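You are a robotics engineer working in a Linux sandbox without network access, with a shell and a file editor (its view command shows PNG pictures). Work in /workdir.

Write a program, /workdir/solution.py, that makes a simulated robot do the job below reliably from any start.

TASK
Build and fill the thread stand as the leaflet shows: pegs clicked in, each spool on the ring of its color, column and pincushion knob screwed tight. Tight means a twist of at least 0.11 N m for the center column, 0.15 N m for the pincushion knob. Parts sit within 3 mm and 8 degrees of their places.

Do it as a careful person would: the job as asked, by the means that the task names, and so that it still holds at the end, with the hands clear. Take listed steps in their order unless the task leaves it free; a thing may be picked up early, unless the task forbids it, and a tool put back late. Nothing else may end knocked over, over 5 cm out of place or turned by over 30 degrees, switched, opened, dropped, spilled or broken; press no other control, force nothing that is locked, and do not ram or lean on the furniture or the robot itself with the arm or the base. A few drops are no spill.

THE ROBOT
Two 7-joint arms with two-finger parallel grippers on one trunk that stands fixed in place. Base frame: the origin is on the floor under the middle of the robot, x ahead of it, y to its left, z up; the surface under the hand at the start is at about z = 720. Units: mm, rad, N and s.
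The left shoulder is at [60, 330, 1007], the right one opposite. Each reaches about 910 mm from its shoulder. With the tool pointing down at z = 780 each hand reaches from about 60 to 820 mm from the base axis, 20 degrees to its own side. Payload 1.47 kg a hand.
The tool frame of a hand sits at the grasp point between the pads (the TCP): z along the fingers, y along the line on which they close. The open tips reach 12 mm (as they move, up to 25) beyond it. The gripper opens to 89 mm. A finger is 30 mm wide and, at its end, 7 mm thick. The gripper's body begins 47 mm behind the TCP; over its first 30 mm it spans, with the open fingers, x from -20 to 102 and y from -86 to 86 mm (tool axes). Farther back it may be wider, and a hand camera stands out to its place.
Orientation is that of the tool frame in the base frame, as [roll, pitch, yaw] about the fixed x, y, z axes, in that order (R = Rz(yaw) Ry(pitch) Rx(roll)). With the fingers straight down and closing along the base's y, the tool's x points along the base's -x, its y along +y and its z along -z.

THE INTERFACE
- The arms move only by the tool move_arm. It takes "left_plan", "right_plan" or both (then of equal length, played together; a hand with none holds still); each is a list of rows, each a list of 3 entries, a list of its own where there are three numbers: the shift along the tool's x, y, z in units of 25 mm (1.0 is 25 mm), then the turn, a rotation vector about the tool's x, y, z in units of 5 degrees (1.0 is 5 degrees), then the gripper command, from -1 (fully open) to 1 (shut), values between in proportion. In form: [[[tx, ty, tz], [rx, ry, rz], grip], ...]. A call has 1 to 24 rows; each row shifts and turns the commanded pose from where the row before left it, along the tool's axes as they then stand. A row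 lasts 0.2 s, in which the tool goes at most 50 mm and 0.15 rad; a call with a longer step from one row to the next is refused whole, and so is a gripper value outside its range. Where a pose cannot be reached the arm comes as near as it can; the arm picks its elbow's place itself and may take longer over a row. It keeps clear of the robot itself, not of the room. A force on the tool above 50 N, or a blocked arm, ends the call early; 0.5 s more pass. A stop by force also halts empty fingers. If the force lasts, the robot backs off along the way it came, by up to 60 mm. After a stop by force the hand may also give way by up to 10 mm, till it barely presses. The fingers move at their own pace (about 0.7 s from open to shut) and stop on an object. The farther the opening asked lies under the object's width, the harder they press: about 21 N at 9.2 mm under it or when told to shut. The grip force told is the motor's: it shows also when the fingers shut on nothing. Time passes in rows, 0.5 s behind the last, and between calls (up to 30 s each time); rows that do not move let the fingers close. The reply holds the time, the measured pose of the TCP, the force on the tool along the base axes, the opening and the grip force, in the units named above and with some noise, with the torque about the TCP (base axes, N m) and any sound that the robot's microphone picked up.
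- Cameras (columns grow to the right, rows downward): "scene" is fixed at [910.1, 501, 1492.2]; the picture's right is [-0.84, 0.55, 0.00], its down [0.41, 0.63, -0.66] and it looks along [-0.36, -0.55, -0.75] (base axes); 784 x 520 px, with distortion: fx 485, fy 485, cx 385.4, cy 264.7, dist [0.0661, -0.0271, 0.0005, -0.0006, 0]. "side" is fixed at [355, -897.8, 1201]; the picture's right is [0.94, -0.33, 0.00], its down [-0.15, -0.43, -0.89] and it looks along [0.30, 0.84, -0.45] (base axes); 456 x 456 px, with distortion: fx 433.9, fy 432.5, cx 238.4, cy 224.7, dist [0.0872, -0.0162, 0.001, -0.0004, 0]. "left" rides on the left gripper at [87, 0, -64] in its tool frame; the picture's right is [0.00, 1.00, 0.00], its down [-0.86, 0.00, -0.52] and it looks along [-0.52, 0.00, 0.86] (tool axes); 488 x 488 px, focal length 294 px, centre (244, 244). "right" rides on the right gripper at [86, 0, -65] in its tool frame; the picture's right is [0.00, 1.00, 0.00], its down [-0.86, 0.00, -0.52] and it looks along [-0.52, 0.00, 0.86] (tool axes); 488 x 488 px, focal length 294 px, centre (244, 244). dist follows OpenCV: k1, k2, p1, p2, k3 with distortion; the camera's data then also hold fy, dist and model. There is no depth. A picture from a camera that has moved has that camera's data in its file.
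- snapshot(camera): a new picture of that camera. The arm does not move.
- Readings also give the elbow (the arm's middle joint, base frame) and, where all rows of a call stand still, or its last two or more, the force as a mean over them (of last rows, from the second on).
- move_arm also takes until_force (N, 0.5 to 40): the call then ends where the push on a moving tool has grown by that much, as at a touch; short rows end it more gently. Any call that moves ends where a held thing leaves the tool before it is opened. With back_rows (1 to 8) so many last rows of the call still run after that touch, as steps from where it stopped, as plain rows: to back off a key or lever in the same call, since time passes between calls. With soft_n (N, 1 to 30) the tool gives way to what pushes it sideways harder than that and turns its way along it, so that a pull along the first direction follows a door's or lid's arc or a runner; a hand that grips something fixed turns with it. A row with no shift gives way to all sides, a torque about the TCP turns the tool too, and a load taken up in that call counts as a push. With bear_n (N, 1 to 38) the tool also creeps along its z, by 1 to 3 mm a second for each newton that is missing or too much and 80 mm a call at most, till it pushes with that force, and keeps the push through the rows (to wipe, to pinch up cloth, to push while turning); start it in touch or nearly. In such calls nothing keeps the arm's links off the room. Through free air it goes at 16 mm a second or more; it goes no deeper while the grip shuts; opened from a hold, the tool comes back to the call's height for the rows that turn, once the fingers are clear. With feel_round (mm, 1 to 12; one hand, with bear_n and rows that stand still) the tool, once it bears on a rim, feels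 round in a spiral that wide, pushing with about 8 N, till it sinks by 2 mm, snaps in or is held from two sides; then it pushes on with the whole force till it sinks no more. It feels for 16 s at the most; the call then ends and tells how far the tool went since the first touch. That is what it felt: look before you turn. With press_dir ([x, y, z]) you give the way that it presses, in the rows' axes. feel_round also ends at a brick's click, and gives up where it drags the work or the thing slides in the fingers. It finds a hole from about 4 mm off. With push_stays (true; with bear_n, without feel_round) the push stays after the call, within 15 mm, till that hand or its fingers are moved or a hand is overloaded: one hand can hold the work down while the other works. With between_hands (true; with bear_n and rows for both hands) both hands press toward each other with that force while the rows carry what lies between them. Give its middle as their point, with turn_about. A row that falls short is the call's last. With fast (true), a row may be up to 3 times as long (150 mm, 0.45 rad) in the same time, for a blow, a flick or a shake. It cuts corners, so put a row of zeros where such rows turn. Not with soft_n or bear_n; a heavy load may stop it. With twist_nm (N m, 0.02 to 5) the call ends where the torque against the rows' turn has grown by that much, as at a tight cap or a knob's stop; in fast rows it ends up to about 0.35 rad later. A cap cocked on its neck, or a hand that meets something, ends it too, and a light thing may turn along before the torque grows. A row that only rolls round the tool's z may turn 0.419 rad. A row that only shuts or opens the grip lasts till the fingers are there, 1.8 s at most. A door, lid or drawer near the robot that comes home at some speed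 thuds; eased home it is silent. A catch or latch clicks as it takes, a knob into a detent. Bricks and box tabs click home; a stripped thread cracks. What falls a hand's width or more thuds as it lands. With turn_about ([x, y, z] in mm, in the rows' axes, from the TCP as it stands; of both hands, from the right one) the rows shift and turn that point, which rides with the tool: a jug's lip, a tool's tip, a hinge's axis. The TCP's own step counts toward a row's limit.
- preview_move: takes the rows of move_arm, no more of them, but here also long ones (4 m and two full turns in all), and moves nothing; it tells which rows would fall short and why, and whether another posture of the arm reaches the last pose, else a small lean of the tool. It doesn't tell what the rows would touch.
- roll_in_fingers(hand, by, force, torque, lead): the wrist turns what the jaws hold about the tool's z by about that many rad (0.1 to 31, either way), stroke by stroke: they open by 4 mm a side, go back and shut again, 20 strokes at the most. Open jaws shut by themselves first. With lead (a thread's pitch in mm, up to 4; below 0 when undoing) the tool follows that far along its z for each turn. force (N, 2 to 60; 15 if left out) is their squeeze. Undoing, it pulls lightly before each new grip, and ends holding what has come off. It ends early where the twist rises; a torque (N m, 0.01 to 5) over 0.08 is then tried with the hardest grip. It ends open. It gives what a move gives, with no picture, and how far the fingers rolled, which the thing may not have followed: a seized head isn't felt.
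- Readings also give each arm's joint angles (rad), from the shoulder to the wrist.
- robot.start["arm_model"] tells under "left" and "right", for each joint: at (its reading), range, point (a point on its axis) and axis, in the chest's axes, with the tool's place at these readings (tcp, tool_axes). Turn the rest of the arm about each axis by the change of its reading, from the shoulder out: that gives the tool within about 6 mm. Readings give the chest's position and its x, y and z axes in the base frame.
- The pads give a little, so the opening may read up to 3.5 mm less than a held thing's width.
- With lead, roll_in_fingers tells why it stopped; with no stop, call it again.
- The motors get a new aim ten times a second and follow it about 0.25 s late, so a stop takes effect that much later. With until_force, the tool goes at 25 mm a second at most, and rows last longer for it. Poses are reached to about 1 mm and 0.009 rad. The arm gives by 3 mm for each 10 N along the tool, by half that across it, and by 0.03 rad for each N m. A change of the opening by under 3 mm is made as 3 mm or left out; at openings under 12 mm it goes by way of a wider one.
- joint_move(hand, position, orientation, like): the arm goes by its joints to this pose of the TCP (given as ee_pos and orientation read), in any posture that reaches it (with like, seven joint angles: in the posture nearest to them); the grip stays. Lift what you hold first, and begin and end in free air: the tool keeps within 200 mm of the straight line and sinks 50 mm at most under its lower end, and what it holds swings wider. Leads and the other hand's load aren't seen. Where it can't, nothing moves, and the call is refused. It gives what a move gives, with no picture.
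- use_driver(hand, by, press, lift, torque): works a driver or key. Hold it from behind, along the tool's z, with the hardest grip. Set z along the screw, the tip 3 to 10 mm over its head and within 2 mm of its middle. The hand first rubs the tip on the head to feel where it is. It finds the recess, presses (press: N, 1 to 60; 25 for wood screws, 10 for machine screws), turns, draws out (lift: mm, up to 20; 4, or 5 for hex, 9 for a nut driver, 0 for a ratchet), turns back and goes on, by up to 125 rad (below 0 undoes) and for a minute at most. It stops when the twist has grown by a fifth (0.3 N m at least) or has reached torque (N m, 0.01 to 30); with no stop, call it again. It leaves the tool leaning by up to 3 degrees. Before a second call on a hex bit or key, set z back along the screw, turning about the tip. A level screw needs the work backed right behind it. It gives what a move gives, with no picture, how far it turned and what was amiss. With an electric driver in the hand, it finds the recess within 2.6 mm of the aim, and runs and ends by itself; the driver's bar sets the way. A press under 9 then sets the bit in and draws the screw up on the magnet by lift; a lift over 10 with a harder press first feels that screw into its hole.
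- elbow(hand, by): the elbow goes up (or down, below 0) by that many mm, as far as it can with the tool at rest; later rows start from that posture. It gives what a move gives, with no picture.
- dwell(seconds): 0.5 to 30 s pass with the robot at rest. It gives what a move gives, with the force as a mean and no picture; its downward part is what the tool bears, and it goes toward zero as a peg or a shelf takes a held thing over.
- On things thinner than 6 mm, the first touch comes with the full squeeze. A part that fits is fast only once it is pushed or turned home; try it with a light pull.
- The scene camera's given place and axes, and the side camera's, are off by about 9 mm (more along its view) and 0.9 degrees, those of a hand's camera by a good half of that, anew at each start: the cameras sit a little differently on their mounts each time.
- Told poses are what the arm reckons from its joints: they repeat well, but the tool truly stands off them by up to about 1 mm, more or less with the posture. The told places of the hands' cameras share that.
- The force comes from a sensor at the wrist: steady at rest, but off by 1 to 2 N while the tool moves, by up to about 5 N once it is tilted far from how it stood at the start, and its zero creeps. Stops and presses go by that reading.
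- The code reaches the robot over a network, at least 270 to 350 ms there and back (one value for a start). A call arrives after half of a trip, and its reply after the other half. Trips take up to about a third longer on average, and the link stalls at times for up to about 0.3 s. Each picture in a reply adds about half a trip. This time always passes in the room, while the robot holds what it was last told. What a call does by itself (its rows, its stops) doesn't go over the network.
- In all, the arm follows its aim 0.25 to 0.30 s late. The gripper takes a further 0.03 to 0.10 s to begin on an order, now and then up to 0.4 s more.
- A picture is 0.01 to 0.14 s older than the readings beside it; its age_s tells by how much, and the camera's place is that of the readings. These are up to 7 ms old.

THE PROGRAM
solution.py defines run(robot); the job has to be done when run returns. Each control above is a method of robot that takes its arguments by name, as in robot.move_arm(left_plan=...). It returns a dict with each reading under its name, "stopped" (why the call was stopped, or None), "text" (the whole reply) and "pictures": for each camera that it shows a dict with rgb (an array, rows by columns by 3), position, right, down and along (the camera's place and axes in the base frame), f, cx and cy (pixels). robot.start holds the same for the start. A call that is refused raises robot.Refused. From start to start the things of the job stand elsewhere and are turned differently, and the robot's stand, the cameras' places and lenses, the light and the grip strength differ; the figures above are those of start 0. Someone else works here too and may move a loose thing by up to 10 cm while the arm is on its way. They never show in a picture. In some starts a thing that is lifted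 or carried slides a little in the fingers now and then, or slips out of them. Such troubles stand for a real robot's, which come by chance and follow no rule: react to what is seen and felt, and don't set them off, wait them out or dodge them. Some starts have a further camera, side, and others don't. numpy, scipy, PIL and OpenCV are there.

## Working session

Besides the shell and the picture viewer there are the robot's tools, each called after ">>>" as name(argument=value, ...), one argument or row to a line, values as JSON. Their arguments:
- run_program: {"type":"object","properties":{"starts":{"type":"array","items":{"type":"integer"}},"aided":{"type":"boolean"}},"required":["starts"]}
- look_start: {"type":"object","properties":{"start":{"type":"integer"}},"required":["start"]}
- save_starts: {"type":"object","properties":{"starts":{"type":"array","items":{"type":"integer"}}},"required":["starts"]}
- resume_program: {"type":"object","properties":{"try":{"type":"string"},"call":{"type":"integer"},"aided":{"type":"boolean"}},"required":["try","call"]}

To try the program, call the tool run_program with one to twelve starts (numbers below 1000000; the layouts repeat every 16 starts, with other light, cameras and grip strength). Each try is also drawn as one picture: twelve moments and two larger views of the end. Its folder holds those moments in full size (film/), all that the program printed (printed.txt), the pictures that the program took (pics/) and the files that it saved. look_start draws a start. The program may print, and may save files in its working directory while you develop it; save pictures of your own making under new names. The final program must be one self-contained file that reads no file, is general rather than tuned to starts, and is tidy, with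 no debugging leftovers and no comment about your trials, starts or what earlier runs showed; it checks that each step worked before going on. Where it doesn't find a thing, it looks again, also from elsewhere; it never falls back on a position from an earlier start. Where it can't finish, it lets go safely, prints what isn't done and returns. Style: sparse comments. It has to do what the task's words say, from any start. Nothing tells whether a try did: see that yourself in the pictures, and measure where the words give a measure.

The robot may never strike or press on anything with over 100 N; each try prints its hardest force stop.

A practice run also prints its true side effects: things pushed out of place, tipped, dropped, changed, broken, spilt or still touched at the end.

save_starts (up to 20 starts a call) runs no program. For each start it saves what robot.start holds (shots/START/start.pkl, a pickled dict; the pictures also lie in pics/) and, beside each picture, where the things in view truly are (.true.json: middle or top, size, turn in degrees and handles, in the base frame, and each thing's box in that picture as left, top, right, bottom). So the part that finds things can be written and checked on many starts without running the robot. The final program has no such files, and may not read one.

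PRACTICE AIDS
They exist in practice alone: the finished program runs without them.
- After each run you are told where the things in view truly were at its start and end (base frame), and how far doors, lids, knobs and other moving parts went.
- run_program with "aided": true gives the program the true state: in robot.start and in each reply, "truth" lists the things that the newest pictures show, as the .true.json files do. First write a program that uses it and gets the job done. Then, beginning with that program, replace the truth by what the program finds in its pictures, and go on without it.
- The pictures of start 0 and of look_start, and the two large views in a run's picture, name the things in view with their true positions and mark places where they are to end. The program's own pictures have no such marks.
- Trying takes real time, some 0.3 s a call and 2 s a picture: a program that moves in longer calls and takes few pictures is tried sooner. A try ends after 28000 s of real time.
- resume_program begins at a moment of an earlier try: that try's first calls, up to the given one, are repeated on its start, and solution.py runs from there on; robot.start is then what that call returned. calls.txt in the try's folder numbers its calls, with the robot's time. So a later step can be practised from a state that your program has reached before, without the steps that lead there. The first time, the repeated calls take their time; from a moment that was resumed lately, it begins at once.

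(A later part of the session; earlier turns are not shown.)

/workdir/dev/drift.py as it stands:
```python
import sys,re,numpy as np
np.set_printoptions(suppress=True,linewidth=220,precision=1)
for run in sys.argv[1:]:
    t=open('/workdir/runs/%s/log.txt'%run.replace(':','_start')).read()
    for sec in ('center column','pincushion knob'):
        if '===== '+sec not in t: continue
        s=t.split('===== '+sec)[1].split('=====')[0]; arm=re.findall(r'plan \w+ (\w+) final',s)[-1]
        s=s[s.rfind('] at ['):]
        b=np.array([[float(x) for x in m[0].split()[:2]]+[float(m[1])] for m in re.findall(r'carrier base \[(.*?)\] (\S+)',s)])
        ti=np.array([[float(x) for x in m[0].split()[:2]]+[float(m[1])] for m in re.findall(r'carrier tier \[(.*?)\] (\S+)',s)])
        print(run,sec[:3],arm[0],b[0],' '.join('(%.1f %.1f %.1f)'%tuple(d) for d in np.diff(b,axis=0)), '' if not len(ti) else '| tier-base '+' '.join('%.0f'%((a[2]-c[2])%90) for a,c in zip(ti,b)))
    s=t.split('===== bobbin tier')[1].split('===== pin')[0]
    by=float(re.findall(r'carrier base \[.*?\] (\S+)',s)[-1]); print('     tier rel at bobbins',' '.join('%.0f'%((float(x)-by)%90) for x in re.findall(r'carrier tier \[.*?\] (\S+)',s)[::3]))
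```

```bash
cd /workdir; for s in 49 53 54 55 56 57 58 60 62 66; do echo -n "$s: "; grep -h "\] twist\|square\|placed bobbin tier\|placed pincushion" runs/013_start$s/log.txt | sed 's/.*\] \(twist\|square\|placed\)/\1/' | tr '\n' ';' | sed 's/  */ /g'; echo; done; python3 dev/drift.py 013:49 013:53 013:54 013:56 013:57 013:58 013:62 013:66 2>&1 | cut -c1-220 | tail -30
```

```text
49: twist 0.28 7.7;placed bobbin tier [ 0.2 -0.3 0.3] -0.0 0.74;square 2.8;twist 0.2 6.1;placed pincushion knob [ 0.2 -0.2 0.8] -0.0 0.65;
53: twist 0.24 7.1;placed bobbin tier [-0.1 -0.6 0.5] -0.2 0.77;twist 0.2 7.2;placed pincushion knob [-0.1 -0.4 -0.1] 0.0 0.69;
54: twist 0.24 7.8;placed bobbin tier [0.3 0.3 0.7] 0.2 0.79;twist 0.2 8.1;placed pincushion knob [ 0.3 -0.6 0.3] 0.0 0.66;
55: twist 0.21 6.4;placed bobbin tier [0.1 0.4 0.8] -0.2 0.73;square 2.0;
56: twist 0.31 6.7;placed bobbin tier [ 0.3 -0.3 0.2] -0.8 0.74;square 1.8;twist 0.21 7.5;placed pincushion knob [ 0.3 -0.3 0.8] 0.0 0.78;
57: twist 0.26 6.1;placed bobbin tier [ 0.4 -0. 0.2] -0.0 0.74;twist 0.21 7.6;placed pincushion knob [-0.3 -0.8 0.3] 0.0 0.69;
58: twist 0.3 6.9;placed bobbin tier [0.8 0.1 0.7] 0.2 0.75;twist 0.22 7.8;placed pincushion knob [0.3 0. 0.2] 0.0 0.68;
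60: twist 0.26 5.1;placed bobbin tier [0.5 0.3 0.9] 0.2 0.72;twist 0.22 6.5;placed pincushion knob [-0.1 -0.5 0.2] -0.0 0.72;
62: twist 0.25 5.8;placed bobbin tier [0.1 0.5 0.5] 0.2 0.75;square 2.1;twist 0.23 6.6;placed pincushion knob [ 0.3 -0.3 0.7] -0.0 0.68;
66: twist 0.25 4.8;placed bobbin tier [-0.1 0.5 1.3] -4.6 0.77;square 4.5;twist 0.2 7.8;placed pincushion knob [ 0.1 -0.8 0.4] 0.0 0.71;
013:49 cen r [644.4 -14.2  29.6] (0.2 -0.2 0.2) (1.0 1.1 -0.8) (0.2 0.0 -0.2) (-0.5 -0.5 -0.4) (0.2 -0.2 0.1) (0.0 0.2 -0.4) 
013:49 pin r [645.1 -12.4  27.5] (-0.2 0.0 -0.1) (0.5 0.9 0.0) (0.8 1.5 -1.2) (-0.5 -0.6 0.3) (0.9 -1.7 0.8) (-0.2 -1.1 0.4) (0.3 0.0 0.1) (0.2 -0.3 0.1) | tier-base 13 13 13 13 13 13 13 13 13
     tier rel at bobbins 15 15 14 12
013:53 cen r [695.5 -16.3  30.6] (0.3 1.2 -0.2) (0.1 0.6 -0.5) (-0.3 0.6 -0.2) (-0.6 -1.4 -0.7) (0.4 0.6 -0.2) (-5.4 -2.1 -0.4) 
013:53 pin r [690.1 -14.4  27.2] (0.4 1.1 -0.7) (1.4 -1.5 -5.8) (0.9 -0.3 0.1) (-0.3 0.4 -0.2) (-0.4 -0.3 0.3) (-0.5 -0.3 -0.1) (-0.1 0.4 -0.1) (-0.4 0.0 0.0) | tier-base 17 17 18 18 18 18 18 18 18
     tier rel at bobbins 15 14 14 16
013:54 cen r [645.8 -65.7  30.5] (0.1 0.4 0.0) (-0.3 -0.2 -0.2) (0.2 -0.2 0.1) (0.5 -1.3 0.4) (1.1 0.9 -1.0) (0.1 -0.6 -0.5) 
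013:54 pin r [645.7 -66.6  29.6] (0.3 -0.1 -0.1) (0.1 0.0 0.0) (0.0 0.0 0.0) (-0.5 0.2 -0.1) (0.0 -0.5 -0.1) (-0.5 -0.7 0.1) (-0.2 0.1 -0.1) (0.2 0.2 0.1) | tier-base 15 15 15 15 15 15 15 14 15
     tier rel at bobbins 15 14 14 16
013:56 cen l [645.   81.1  30.3] (-0.8 -1.9 1.4) (0.9 0.1 -0.3) (-0.2 -0.2 0.0) (-0.3 0.4 0.5) (0.1 -0.5 0.0) (1.3 1.2 -0.4) 
013:56 pin l [645.6  78.8  31.6] (-0.1 0.0 0.2) (0.3 -0.3 -0.1) (-0.1 0.0 0.0) (0.0 0.2 0.1) (-0.4 0.1 0.2) (0.0 0.0 0.0) (-0.6 -1.1 0.6) (-0.3 -0.1 0.1) | tier-base 16 16 16 16 16 16 16 16 16
     tier rel at bobbins 14 12 15 16 16
013:57 cen r [644.4 -15.4  30.1] (0.2 -0.9 0.3) (-0.4 0.3 0.0) (0.3 0.2 -0.1) (0.1 0.0 0.0) (-0.1 -0.1 0.0) (-0.1 0.1 -0.7) 
013:57 pin r [643.9 -14.9  29.3] (0.6 0.6 0.0) (0.5 0.7 -0.7) (0.1 0.1 0.0) (0.2 0.2 0.0) (-0.8 -0.5 0.8) (0.5 1.7 -0.6) (0.6 0.7 -3.0) (0.2 0.3 -0.1) | tier-base 18 17 18 18 17 18 18 18 18
     tier rel at bobbins 15 14 14 16
013:58 cen r [644.4 -15.8  30.4] (0.8 -0.9 0.4) (-0.8 1.0 -0.5) (0.1 -1.0 0.6) (0.1 0.1 0.0) (0.1 0.0 0.0) (0.0 0.1 -0.3) 
013:58 pin r [644.3 -16.4  29.8] (-0.1 0.1 0.0) (-0.1 0.0 0.1) (0.5 0.4 -0.1) (0.2 0.0 -0.1) (-0.1 0.0 0.0) (0.1 0.0 0.0) (0.2 -0.1 0.2) (-0.2 0.4 0.0) | tier-base 16 16 16 16 16 16 16 16 16
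     tier rel at bobbins 15 14 15 15
013:62 cen r [645.5 -63.6  30. ] (0.4 0.0 0.0) (-0.3 1.5 -1.1) (0.7 -0.4 0.5) (0.3 1.4 -0.7) (-0.2 -0.3 0.1) (-0.1 0.0 -0.8) 
013:62 pin r [645.6 -61.6  27.7] (0.3 0.2 -0.1) (-0.2 -0.2 0.2) (0.4 0.2 0.0) (-0.4 0.5 -0.3) (0.1 0.0 -0.1) (0.5 -0.5 0.5) (-0.1 1.2 -0.4) (0.1 0.1 0.1) | tier-base 15 15 15 15 15 15 15 15 15
     tier rel at bobbins 15 15 13 13
013:66 cen r [646.5 -64.7  30.4] (0.0 -0.2 0.0) (0.1 0.1 -0.2) (-0.6 0.0 -0.2) (0.1 -0.8 0.5) (-0.4 0.1 0.0) (-0.3 -0.5 -0.5) 
013:66 pin r [643.7 -65.7  30.1] (0.3 0.0 0.0) (0.2 -0.6 -0.1) (-0.1 0.3 -0.2) (0.1 -0.3 0.2) (0.2 0.2 -0.1) (0.1 0.0 -0.1) (-0.2 0.3 -0.1) (0.1 0.0 0.0) | tier-base 17 17 17 17 17 17 17 17 17
     tier rel at bobbins 11 14 14 15
```

```bash
cd /workdir; ls; wc -l src/*; ls dev; ls tmp | head -50
```

```text
dev
pics
runs
shots
solution.py
src
start0
tmp
    86 src/a_head.py
   124 src/b_models.py
   243 src/c_view.py
   374 src/d_world.py
   230 src/e_arm.py
   258 src/f_plan.py
   714 src/g_job.py
    40 src/z_dbg.py
  2069 total
base0.py
build.py
cal0.py
cal1.py
cal2.py
cal3.py
col1.py
collect.py
crops.py
drift.py
ds.py
ed.py
fing.py
k1.py
k2.py
k3.py
lg.sh
lib.py
meas0.py
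meas1.py
mon.sh
pegcases.py
psheet.py
shape.py
shape2.py
shape3.py
shape4.py
sheet.py
slid.py
slid2.py
st.py
t1.py
t10.py
t11.py
t12.py
t13.py
t14.py
t15.py
t16.py
t17.py
t18.py
t19.py
t2.py
t20.py
t21.py
t22.py
t3.py
t4.py
t5.py
t6.py
t7.py
t8.py
t9.py
tri.py
v0.py
vlib.py
wl.py
x_cal.py
x_f.py
x_inj.py
S.pkl
a.png
a.py
a.txt
b.png
b.txt
cal2r.npy
cals.pkl
cals2.pkl
e1.py
leaf0.png
leaf1.png
leaf2.png
leaf3.png
leaf4.png
leaf5.png
leaf6.png
mounts.pkl
o1
o2
peg_013_49_40.pkl
peg_013_49_52.pkl
peg_013_49_93.pkl
peg_013_54_116.pkl
peg_013_54_35.pkl
peg_013_54_53.pkl
peg_013_55_37.pkl
peg_013_55_53.pkl
peg_013_56_59.pkl
peg_013_56_69.pkl
peg_013_57_130.pkl
peg_013_57_43.pkl
peg_013_57_85.pkl
peg_013_58_36.pkl
peg_013_58_54.pkl
peg_013_58_91.pkl
peg_013_60_43.pkl
peg_013_60_58.pkl
peg_013_62_120.pkl
peg_013_62_128.pkl
peg_013_62_35.pkl
peg_013_62_47.pkl
peg_013_66_42.pkl
peg_013_66_56.pkl
pnp.pkl
scenes0.png
scenes1.png
scenes2.png
scenes3.png
src_009
```

```bash
cd /workdir; cat src/a_head.py src/b_models.py src/c_view.py
```

```text
"""Builds and fills the thread stand with two arms, guided by the hand cameras and by touch."""
import copy
import itertools
import re
from contextlib import suppress
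from dataclasses import dataclass

import cv2
import numpy as np
from scipy.ndimage import maximum_filter
from scipy.optimize import least_squares
from scipy.spatial.transform import Rotation

UP = np.array([0.0, 0.0, 1.0])
DOWN = np.diag([-1.0, 1.0, -1.0])


def rot(vector):
    return cv2.Rodrigues(np.array(vector, float))[0]


def unit(v):
    return v / np.maximum(np.linalg.norm(v, axis=-1, keepdims=True), 1e-9)


def wrap(angle, period=2 * np.pi):
    return (angle + period / 2) % period - period / 2


def heading(angle):
    return np.array([np.cos(angle), np.sin(angle), 0.0])


def swing(a, b):
    """Shortest rotation vector that takes the direction a to b."""
    normal = np.array([a[1] * b[2] - a[2] * b[1], a[2] * b[0] - a[0] * b[2], a[0] * b[1] - a[1] * b[0]])
    sine = np.sqrt(normal @ normal)
    return normal * np.arctan2(sine, a @ b) / max(sine, 1e-12)


def between(a, b):
    return np.arccos(min(max(a @ b, -1.0), 1.0))


@dataclass
class Pose:
    p: np.ndarray
    R: np.ndarray

    def __call__(self, points):
        return np.asarray(points, float) @ self.R.T + self.p

    def __matmul__(self, other):
        return Pose(self(other.p), self.R @ other.R)

    def inverse(self):
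        return Pose(-self.p @ self.R, self.R.T)

    def local(self, points):
        return (points - self.p) @ self.R

    def shifted(self, by):
        return Pose(self.p + by, self.R)

    def turned(self, vector, about):
        Q = rot(vector)
        return Pose(about + Q @ (self.p - about), Q @ self.R)

    @property
    def axis(self):
        return self.R[:, 2]

    @property
    def tilt(self):
        return between(self.axis, UP)

    @property
    def yaw(self):
        x = rot(swing(self.axis, UP)) @ self.R[:, 0]
        return np.arctan2(x[1], x[0])


def standing(p, yaw=0.0):
    return Pose(np.array(p, float), rot(UP * yaw))


# ---------------------------------------------------------------- the parts

COLORS = ["yellow", "orange", "red", "purple", "blue", "green"]


class Solid:
    """A turned shape. The profile runs (radius, height, material from there on) from its underside to its top."""

    def __init__(self, profile, at=(0.0, 0.0), smooth=()):
        self.r, self.h = np.array([node[:2] for node in profile], float).T
        self.materials = [node[2] for node in profile]
        self.at = np.array([*at, 0.0])
        self.smooth = smooth

    def radius(self, h):
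        return np.interp(h, self.h + 1e-6 * np.arange(len(self.h)), self.r, left=-1, right=-1)

    def contains(self, points, margin):
        q = points - self.at
        rho, h = np.hypot(q[..., 0], q[..., 1]), q[..., 2]
        return rho < np.minimum(self.radius(h - margin), self.radius(h + margin)) - margin

    def stretches(self):
        for i in range(len(self.r) - 1):
            dr, dh = self.r[i + 1] - self.r[i], self.h[i + 1] - self.h[i]
            yield self.r[i], self.h[i], dr, dh, np.hypot(dr, dh), self.materials[i]

    def ring(self, r, h, angles):
        return self.at + np.stack(np.broadcast_arrays(r * np.cos(angles), r * np.sin(angles), h), -1)

    def core(self):
        h = np.linspace(self.h[0], self.h[-1], 9)[1:-1, None]
        return self.ring(0.6 * self.radius(h), h, np.arange(6)).reshape(-1, 3)

    def outline(self, eye, step):
        """Points and tangents of the rims and silhouettes, as seen from the eye."""
        x, y, z = eye - self.at
        for i in np.flatnonzero(self.r):
            angles = np.linspace(0, 2 * np.pi, max(10, int(6.3 * self.r[i] / step)), endpoint=False)
            if i in self.smooth:
                out = x * np.cos(angles) + y * np.sin(angles) - self.r[i]
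                facing = np.outer(np.diff(self.h)[i - 1:i + 1], out).T - np.diff(self.r)[i - 1:i + 1] * (z - self.h[i])
                angles = angles[facing.prod(1) < 0]
            yield self.ring(self.r[i], self.h[i], angles), self.ring(1, 0, angles + np.pi / 2) - self.at
        for r, h, dr, dh, length, _ in self.stretches():
            cosine = (r + dr * (z - h) / dh) / max(np.hypot(x, y), 1e-6) if dh else 2
            if abs(cosine) < 1 and length > 2:
                count = max(1, int(length / step))
                t = (np.arange(count) + 0.5) / count
                for angle in np.arctan2(y, x) + np.array([-1, 1]) * np.arccos(cosine):
                    along = (dr * heading(angle) + dh * UP) / length
                    yield self.ring(r + t * dr, h + t * dh, angle), np.tile(along, (count, 1))

    def skin(self, step):
        """Points, normals and materials all over the surface."""
        for r, h, dr, dh, length, material in self.stretches():
            count = max(1, round(length / step))
            for t in (np.arange(count) + 0.5) / count:
                angles = np.linspace(0, 2 * np.pi, max(6, int(6.3 * (r + t * dr) / step)), endpoint=False)
                normals = (self.ring(dh, -dr, angles + t) - self.at) / length
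                yield self.ring(r + t * dr, h + t * dh, angles + t), normals, [material] * len(angles)


class Model:
    def __init__(self, kind, *solids, color=None, step=3.0):
        self.kind, self.solids, self.color, self.step = kind, solids, color, step
        self.height = max(s.h.max() for s in solids)
        self.radius = solids[0].r.max()
        self.middle = UP * self.height / 2
        self.size = np.hypot(self.radius, self.height / 2)
        points, normals, materials = zip(*(piece for s in solids for piece in s.skin(step)))
        self.points, self.normals = np.vstack(points), np.vstack(normals)
        self.materials = np.concatenate(materials)
        angles = np.linspace(0, 2 * np.pi, 24, endpoint=False)
        self.hull = np.vstack([s.ring(r, h, angles) for s in solids for r, h in zip(s.r, s.h)] + [self.points])
        self.cloud = self.hull[np.unique(np.round(self.hull / (1.4 * step)), axis=0, return_index=True)[1]]

    def hides(self, points, eye):
        """Whether the model stands between the eye and each point, all in its own frame."""
        rays = unit(eye - points)
        reach = np.linalg.norm(points - self.middle, axis=1).max() + self.size
        depths = np.r_[0.8, 1.6, np.arange(2.5, min(reach, 200), 2.5)]
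        probes = points[:, None] + rays[:, None] * depths[:, None]
        return np.any([s.contains(probes, 0.15).any(1) for s in self.solids if s.h[-1] > s.h[0]], 0)

    def outline(self, eye, step):
        points, tangents = map(np.vstack, zip(*(piece for s in self.solids for piece in s.outline(eye, step))))
        seen = ~self.hides(points, eye)
        return points[seen], tangents[seen]


BASE_HEIGHT, STUD_TOP, RING_PITCH, RING_RADIUS, PEG_DEPTH = 16.0, 28.0, 62.0, 19.3, 12.0
COLUMN_SHOULDER, DISC, HUB_TOP, PIN_TOP, PIN_PITCH = 66.0, 5.8, 18.0, 22.0, 34.0
RINGS = {color: RING_PITCH * heading(i * np.pi / 3) + BASE_HEIGHT * UP for i, color in enumerate(COLORS)}
PINS = [PIN_PITCH * heading(i * np.pi / 2) + DISC * UP for i in range(4)]

BASE = Model(
    "base",
    Solid([(0, 0, None), (85.7, 0, None), (85.9, 13, None), (83, BASE_HEIGHT, "wood"), (0, BASE_HEIGHT, None)]),
    *[Solid([(RING_RADIUS, BASE_HEIGHT, color), (3.6, BASE_HEIGHT, None)], at=at[:2]) for color, at in RINGS.items()],
    step=6.0)
COLUMN = Model("column", Solid(
    [(3, 0, "walnut"), (12.8, 0, "walnut"), (12.8, 14.3, "walnut"), (10.8, 19.8, "walnut"), (12, 25.5, "walnut"),
     (12, 65, "walnut"), (11, COLUMN_SHOULDER, "walnut"), (3, COLUMN_SHOULDER, "grey"), (3, 92.5, "grey"),
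     (2, 94, None), (0, 94, None)], smooth=(2, 3, 4, 5, 8)))
PEG_TOP = [(3.5, 65.3, "wood"), (2.8, 66, "wood"), (0, 66, None)]
PEG = Model("peg", Solid([(0, 0, "wood"), (2.8, 0, "wood"), (3.5, 0.7, "wood"), *PEG_TOP]), step=2.5)
HOLDER = Model("holder", Solid([(0, 0, "mat"), (12, 0, "mat"), (12, 15, "mat"), (4, 15, None)]))
RACKED_PEG = Model("peg", Solid([(0, 0, None), (12, 0, "mat"), (12, 15, "mat"), (3.5, 15, "wood"), *PEG_TOP]), step=2.5)
SPOOLS = {color: Model("spool", Solid(
    [(4.1, 0, "wood"), (15, 0, "wood"), (15, 2.8, "wood"), (13.9, 2.8, color), (13.9, 41.2, "wood"),
     (15, 41.2, "wood"), (15, 44, "wood"), (4.1, 44, None)]), color=color) for color in COLORS}
TIER = Model(
    "tier",
    Solid([(3.5, 0, "wood"), (45.8, 0, "wood"), (45.8, DISC, "wood"), (11.9, DISC, "wood"), (11.9, HUB_TOP, "wood"),
           (3.5, HUB_TOP, None)]),
    *[Solid([(2.5, DISC, None), (2.5, PIN_TOP, "grey"), (0, PIN_TOP, None)], at=at[:2]) for at in PINS],
    step=4.0)
BOBBIN = Model("bobbin", Solid([(3, 0, "steel"), (10.3, 0, "grey"), (10.3, 11.5, "steel"), (3, 11.5, None)]), step=2.0)
KNOB = Model("knob", Solid(
    [(3, 0, "walnut"), (11, 0, "walnut"), (16, 11.5, "pink"), (20.5, 17, "pink"), (21.3, 23, "pink"),
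     (19.3, 31.5, "pink"), (10.3, 38.3, "pink"), (0, 40, None)], smooth=(3, 4, 5, 6)))


# ---------------------------------------------------------------- the gripper's shape

LENS = np.array([86.3, 0.0, -64.6])
CAMERA = Pose(LENS, rot([0, -0.5432, 0]) @ rot(UP * np.pi / 2))


def tip_reach(width):
    return np.sqrt(55 ** 2 - (width / 2 - 8.8) ** 2) - 29.6


def finger_boxes(width):
    """Low and high corners, in the tool frame, of boxes that enclose the fingers and their links."""
    inner, tip = width / 2, tip_reach(width)
    one = [([-15, inner, tip - 18], [15, inner + 7.5, tip]),
           ([-15, inner, tip - 40], [15, inner + 13, tip - 18]),
           ([-16, inner, tip - 52], [16, inner + 27, tip - 40]),
           ([-20, inner, -95], [20, inner + 42, tip - 52])]
    mirrored = [([lo[0], -hi[1], lo[2]], [hi[0], -lo[1], hi[2]]) for lo, hi in one]
    return np.array(one + mirrored, float)


BODY_BOXES = np.array([([-20, -45, -77], [20, 45, -47]),
                       ([20, -46, -110], [103, 46, -47]),
                       ([-45, -62, -290], [50, 62, -77])], float)


def corners(boxes):
    return boxes[:, list(itertools.product((0, 1), repeat=3)), [0, 1, 2]]


# ---------------------------------------------------------------- pictures

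# Each material is a line of (red/green, blue/green, brightness), as logarithms and relative to the mat.
MATERIALS = {
    "mat": [(0, 0, 0.5), (0.06, 0.02, -1.0)],
    "wood": [(0.59, 0.01, 0.9), (0.72, -0.27, -0.2)],
    "walnut": [(0.76, 0, 0.2), (0.9, -0.18, -0.6)],
    "grey": [(0.52, 0.15, 1.2), (0.49, 0.18, -0.4)],
    "black": [(0.5, 0.18, -0.9), (0.5, 0.18, -2.6)],
    "pink": [(0.76, 0.3, 0.9), (1.02, 0.3, 0)],
    "yellow": [(0.58, -0.44, 0.8), (0.68, -1.14, -0.3)],
    "orange": [(0.88, -0.32, 0.6), (1.22, -0.86, -0.4)],
    "red": [(1.2, 0.15, 0.4), (1.75, 0.08, -0.9)],
    "purple": [(0.7, 0.6, 0.5), (0.92, 0.87, -0.8)],
    "blue": [(0.22, 0.5, 0.5), (-0.1, 0.76, -0.7)],
    "green": [(0.14, -0.11, 0.5), (-0.25, -0.44, -0.6)],
}
LABEL = {name: i for i, name in enumerate(MATERIALS)}
UNSEEN = len(LABEL)
EDGE_BINS = 8


def shades(rgb):
    logs = np.log(cv2.GaussianBlur(rgb.astype(np.float32), (0, 0), 0.7) + 6)
    return np.dstack([logs[..., 0] - logs[..., 1], logs[..., 2] - logs[..., 1], logs.mean(-1)])


def mat_shade(images):
    shade = np.vstack([shades(rgb)[::4, ::4].reshape(-1, 3) for rgb in images])
    greenish = (shade[:, 0] < -0.25) & (shade[:, 1] < 0.05) & (shade[:, 1] > shade[:, 0])
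    return np.median(shade[greenish], 0) if greenish.sum() > 200 else None


def classify(rgb, white):
    weights = np.float32([1, 1, 0.22])
    shade = (shades(rgb) - np.float32(white)) * weights
    distances = []
    for start, end in np.float32(list(MATERIALS.values())) * weights:
        offset, line = shade - start, end - start
        along = np.clip(offset @ line / (line @ line), 0, 1)
        distances.append(((offset - along[..., None] * line) ** 2).sum(-1))
    return np.argmin(distances, 0).astype(np.uint8)


def edge_bins(normals):
    return np.round(np.arctan2(normals[:, 1], normals[:, 0]) * EDGE_BINS / np.pi).astype(int) % EDGE_BINS


class View:
    """One picture of a hand camera, with its materials and edges."""

    def __init__(self, picture, width, mount, white):
        self.rgb, self.width = picture["rgb"], width
        self.f, self.centre = picture["f"], np.array([picture["cx"], picture["cy"]])
        self.limit = np.array(self.rgb.shape[1::-1]) - 1
        u, _, vt = np.linalg.svd(np.array([picture["right"], picture["down"], picture["along"]], float).T)
        self.told = Pose(np.array(picture["position"], float), u @ vt)
        self.correct(mount)
        self.smooth = cv2.GaussianBlur(np.sqrt(self.rgb.astype(np.float32) + 8), (0, 0), 0.7)
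        self.labels = classify(self.rgb, white)
        self.labels[[0, -1]] = self.labels[:, [0, -1]] = UNSEEN
        for box in corners(finger_boxes(width)):
            box[:, 2] = np.maximum(box[:, 2], -50)
            outline = cv2.convexHull(self.project(self.tool(box)).round().astype(np.int32))
            cv2.fillConvexPoly(self.labels, outline, UNSEEN)
            cv2.polylines(self.labels, [outline], True, UNSEEN, 7)
        gx, gy = (cv2.Sobel(self.smooth, cv2.CV_32F, *order) / 8 for order in ((1, 0), (0, 1)))
        straight, diagonal = (gx * gx - gy * gy).sum(-1), 2 * (gx * gy).sum(-1)
        self.ridges = np.empty((EDGE_BINS, *straight.shape), np.uint8)
        for i, angle in enumerate(np.arange(EDGE_BINS) * 2 * np.pi / EDGE_BINS):
            power = np.maximum(np.cos(angle) * straight + np.sin(angle) * diagonal, 0)
            self.ridges[i] = 255 * cv2.GaussianBlur(power / (power + 0.04), (0, 0), 0.8)

    def correct(self, mount):
        self.tool, self.camera = self.told @ CAMERA.inverse(), self.told @ Pose(mount[:3], rot(mount[3:]))

    def from_tool(self):
        """The same view with the tool's frame in place of the base frame."""
        view = copy.copy(self)
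        view.camera = self.tool.inverse() @ self.camera
        return view

    def without(self, things):
        """The same view with the edges of known things wiped out."""
        view, known = copy.copy(self), np.zeros(self.ridges.shape, bool)
        for model, pose in things:
            points, normals = self.outline(model, pose, step=1.5)
            known[(edge_bins(normals), *self.index(points))] = True
        view.ridges = self.ridges * ~maximum_filter(known, (3, 5, 5), mode="wrap")
        return view

    def project(self, points):
        q = self.camera.local(points)
        return q[..., :2] / np.maximum(q[..., 2:], 1) * self.f + self.centre

    def index(self, points):
        pixels = np.clip(self.project(points) + 0.5, 0, self.limit).astype(int)
        return pixels[..., 1], pixels[..., 0]

    def label(self, points):
        return self.labels[self.index(points)]

    def shows(self, model, pose, others):
        """The share of the model that lies in the picture and not behind the fingers or other things."""
        points = pose(model.solids[0].core())
        return ((self.label(points) != UNSEEN) & self.uncovered(points, others)).mean()

    def normals(self, points, tangents):
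        return unit((np.cross(points - self.camera.p, tangents) @ self.camera.R)[:, :2])

    def uncovered(self, points, others):
        seen = np.ones(len(points), bool)
        middle = points.mean(0) if len(points) else self.camera.p
        sight, spread = unit(self.camera.p - middle), np.linalg.norm(points - middle, axis=1).max(initial=0)
        for model, pose in others:
            offset = pose(model.middle) - middle
            if np.linalg.norm(offset - max(offset @ sight, 0) * sight) < model.size + spread:
                seen &= ~model.hides(pose.local(points), pose.local(self.camera.p))
        return seen

    def outline(self, model, pose, others=(), step=None):
        points, tangents = model.outline(pose.local(self.camera.p), step or 0.75 * model.step)
        points, tangents = pose(points), tangents @ pose.R.T
        seen = self.uncovered(points, others)
        return points[seen], self.normals(points[seen], tangents[seen])

    def surface(self, model, pose, others=()):
        eye = pose.local(self.camera.p)
        seen = ((unit(eye - model.points) * model.normals).sum(1) > 0.3) & (model.materials != None)  # noqa: E711
        # A steel face looks grey only while it mirrors the ceiling.
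        seen &= (model.materials != "steel") | (abs(pose.axis[2]) > 0.7)
        seen[seen] = ~model.hides(model.points[seen], eye) if seen.any() else []
        seen[seen] = self.uncovered(pose(model.points[seen]), others)
        return pose(model.points[seen]), np.where(model.materials == "steel", "grey", model.materials)[seen]

    def edges(self, points, normals, reach):
        """For each point, the offset in pixels to the best edge along its normal, and that edge's weight."""
        t = np.arange(-reach - 1.5, reach + 1.6, 0.5)
        at = (self.project(points)[:, None] + t[:, None] * normals[:, None]).astype(np.float32)
        profile = cv2.remap(self.smooth, at[..., 0], at[..., 1], cv2.INTER_LINEAR, borderMode=cv2.BORDER_REPLICATE)
        slope = np.linalg.norm(profile[:, 4:] - profile[:, :-4], axis=-1)
        before, here, after = slope[:, :-2], slope[:, 1:-1], slope[:, 2:]
        merit = np.sqrt(here) * ((here >= before) & (here > after)) / (1 + (t[3:-3] / reach) ** 2)
        best = (np.arange(len(points)), merit.argmax(1))
        nudge = 0.25 * (before - after)[best] / np.minimum((before - 2 * here + after)[best], -1e-6)
        weight = here[best] / (here[best] + 0.5) * (merit[best] > 0) * (self.label(points) != UNSEEN)
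        return t[3:-3][best[1]] + np.clip(nudge, -0.3, 0.3), weight


# ---------------------------------------------------------------- finding and measuring parts

def match(model, pose, views, shifts=np.zeros((1, 3)), others=()):
    """How well the views bear out the model at each shift of the pose, from 0 to 1."""
    hits, counts = {}, {}

    def tally(key, values, seen):
        hits[key] = hits.get(key, 0) + (values * seen).sum(1)
        counts[key] = counts.get(key, 0) + seen.sum(1)

    for view in views:
        points, materials = view.surface(model, pose, others)
        for material in set(materials):
            chosen = points[materials == material]
            thinning = 1 + len(chosen) // 60
            labels = view.label(chosen[::thinning] + shifts[:, None])
            tally(material, labels == LABEL[material], (labels != UNSEEN) * thinning)
        points, normals = view.outline(model, pose, others)
        index = view.index(points + shifts[:, None])
        tally("edge", view.ridges[(edge_bins(normals), *index)] / 255, view.labels[index] != UNSEEN)
    if len(hits) < 2:
        return np.zeros(len(shifts))
    edge = hits.pop("edge") / (counts.pop("edge") + 8)
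    weights = np.sqrt(list(counts.values())) + 1e-6
    shares = [(hits[key] + 0.1) / (counts[key] + 1) for key in counts]
    return edge * np.exp((weights * np.log(shares)).sum(0) / weights.sum(0))


def refine(model, pose, views, slack, others=()):
    """Fits the outline to the edges in the views. Slack: the expected error of the pose along and about the axes."""
    prior, moved = np.diag(1 / np.square(slack)), np.zeros(6)
    for reach in (5, 4, 3, 2, 2):
        centre, rows = pose(model.middle), []
        for view in views:
            points, normals = view.outline(model, pose, others)
            if len(points):
                offsets, weights = view.edges(points, normals, reach)
                q = view.camera.local(points)
                slopes = np.c_[normals, -(normals * q[:, :2]).sum(1) / q[:, 2]] * view.f / q[:, 2:] @ view.camera.R.T
                rows.append(np.c_[slopes, np.cross(points - centre, slopes), offsets, weights * 150 / (len(points) + 30)])
        if not rows:
            break
        rows = np.vstack(rows)
        slopes, offsets, step = rows[:, :6], rows[:, 6], np.zeros(6)
        for scale in np.array([1, 0.7, 0.5, 0.35, 0.25]) * reach:
            weighted = slopes.T * rows[:, 7] / (1 + ((slopes @ step - offsets) / scale) ** 2)
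            step = np.linalg.solve(weighted @ slopes + prior, weighted @ offsets - prior @ moved)
        moved += step
        pose = pose.turned(step[3:], centre).shifted(step[:3])
    return pose


def grid(radius, step=1.0):
    line = np.arange(-round(radius / step), round(radius / step) + 1) * step
    return np.array([(x, y, 0.0) for x in line for y in line if np.hypot(x, y) <= radius + 1e-6])


def track(model, pose, views, slack, others, shifts, turns=(0,)):
    """The model's pose among the shifts and turns of a guess, and its match."""
    poses = [pose.turned(UP * turn, pose.p) for turn in turns]
    scores = np.array([match(model, turned, views, shifts, others) for turned in poses])
    turn, shift = np.unravel_index(scores.argmax(), scores.shape)
    pose = refine(model, poses[turn].shifted(shifts[shift]), views, slack, others)
    return pose, match(model, pose, views, others=others)[0]
```

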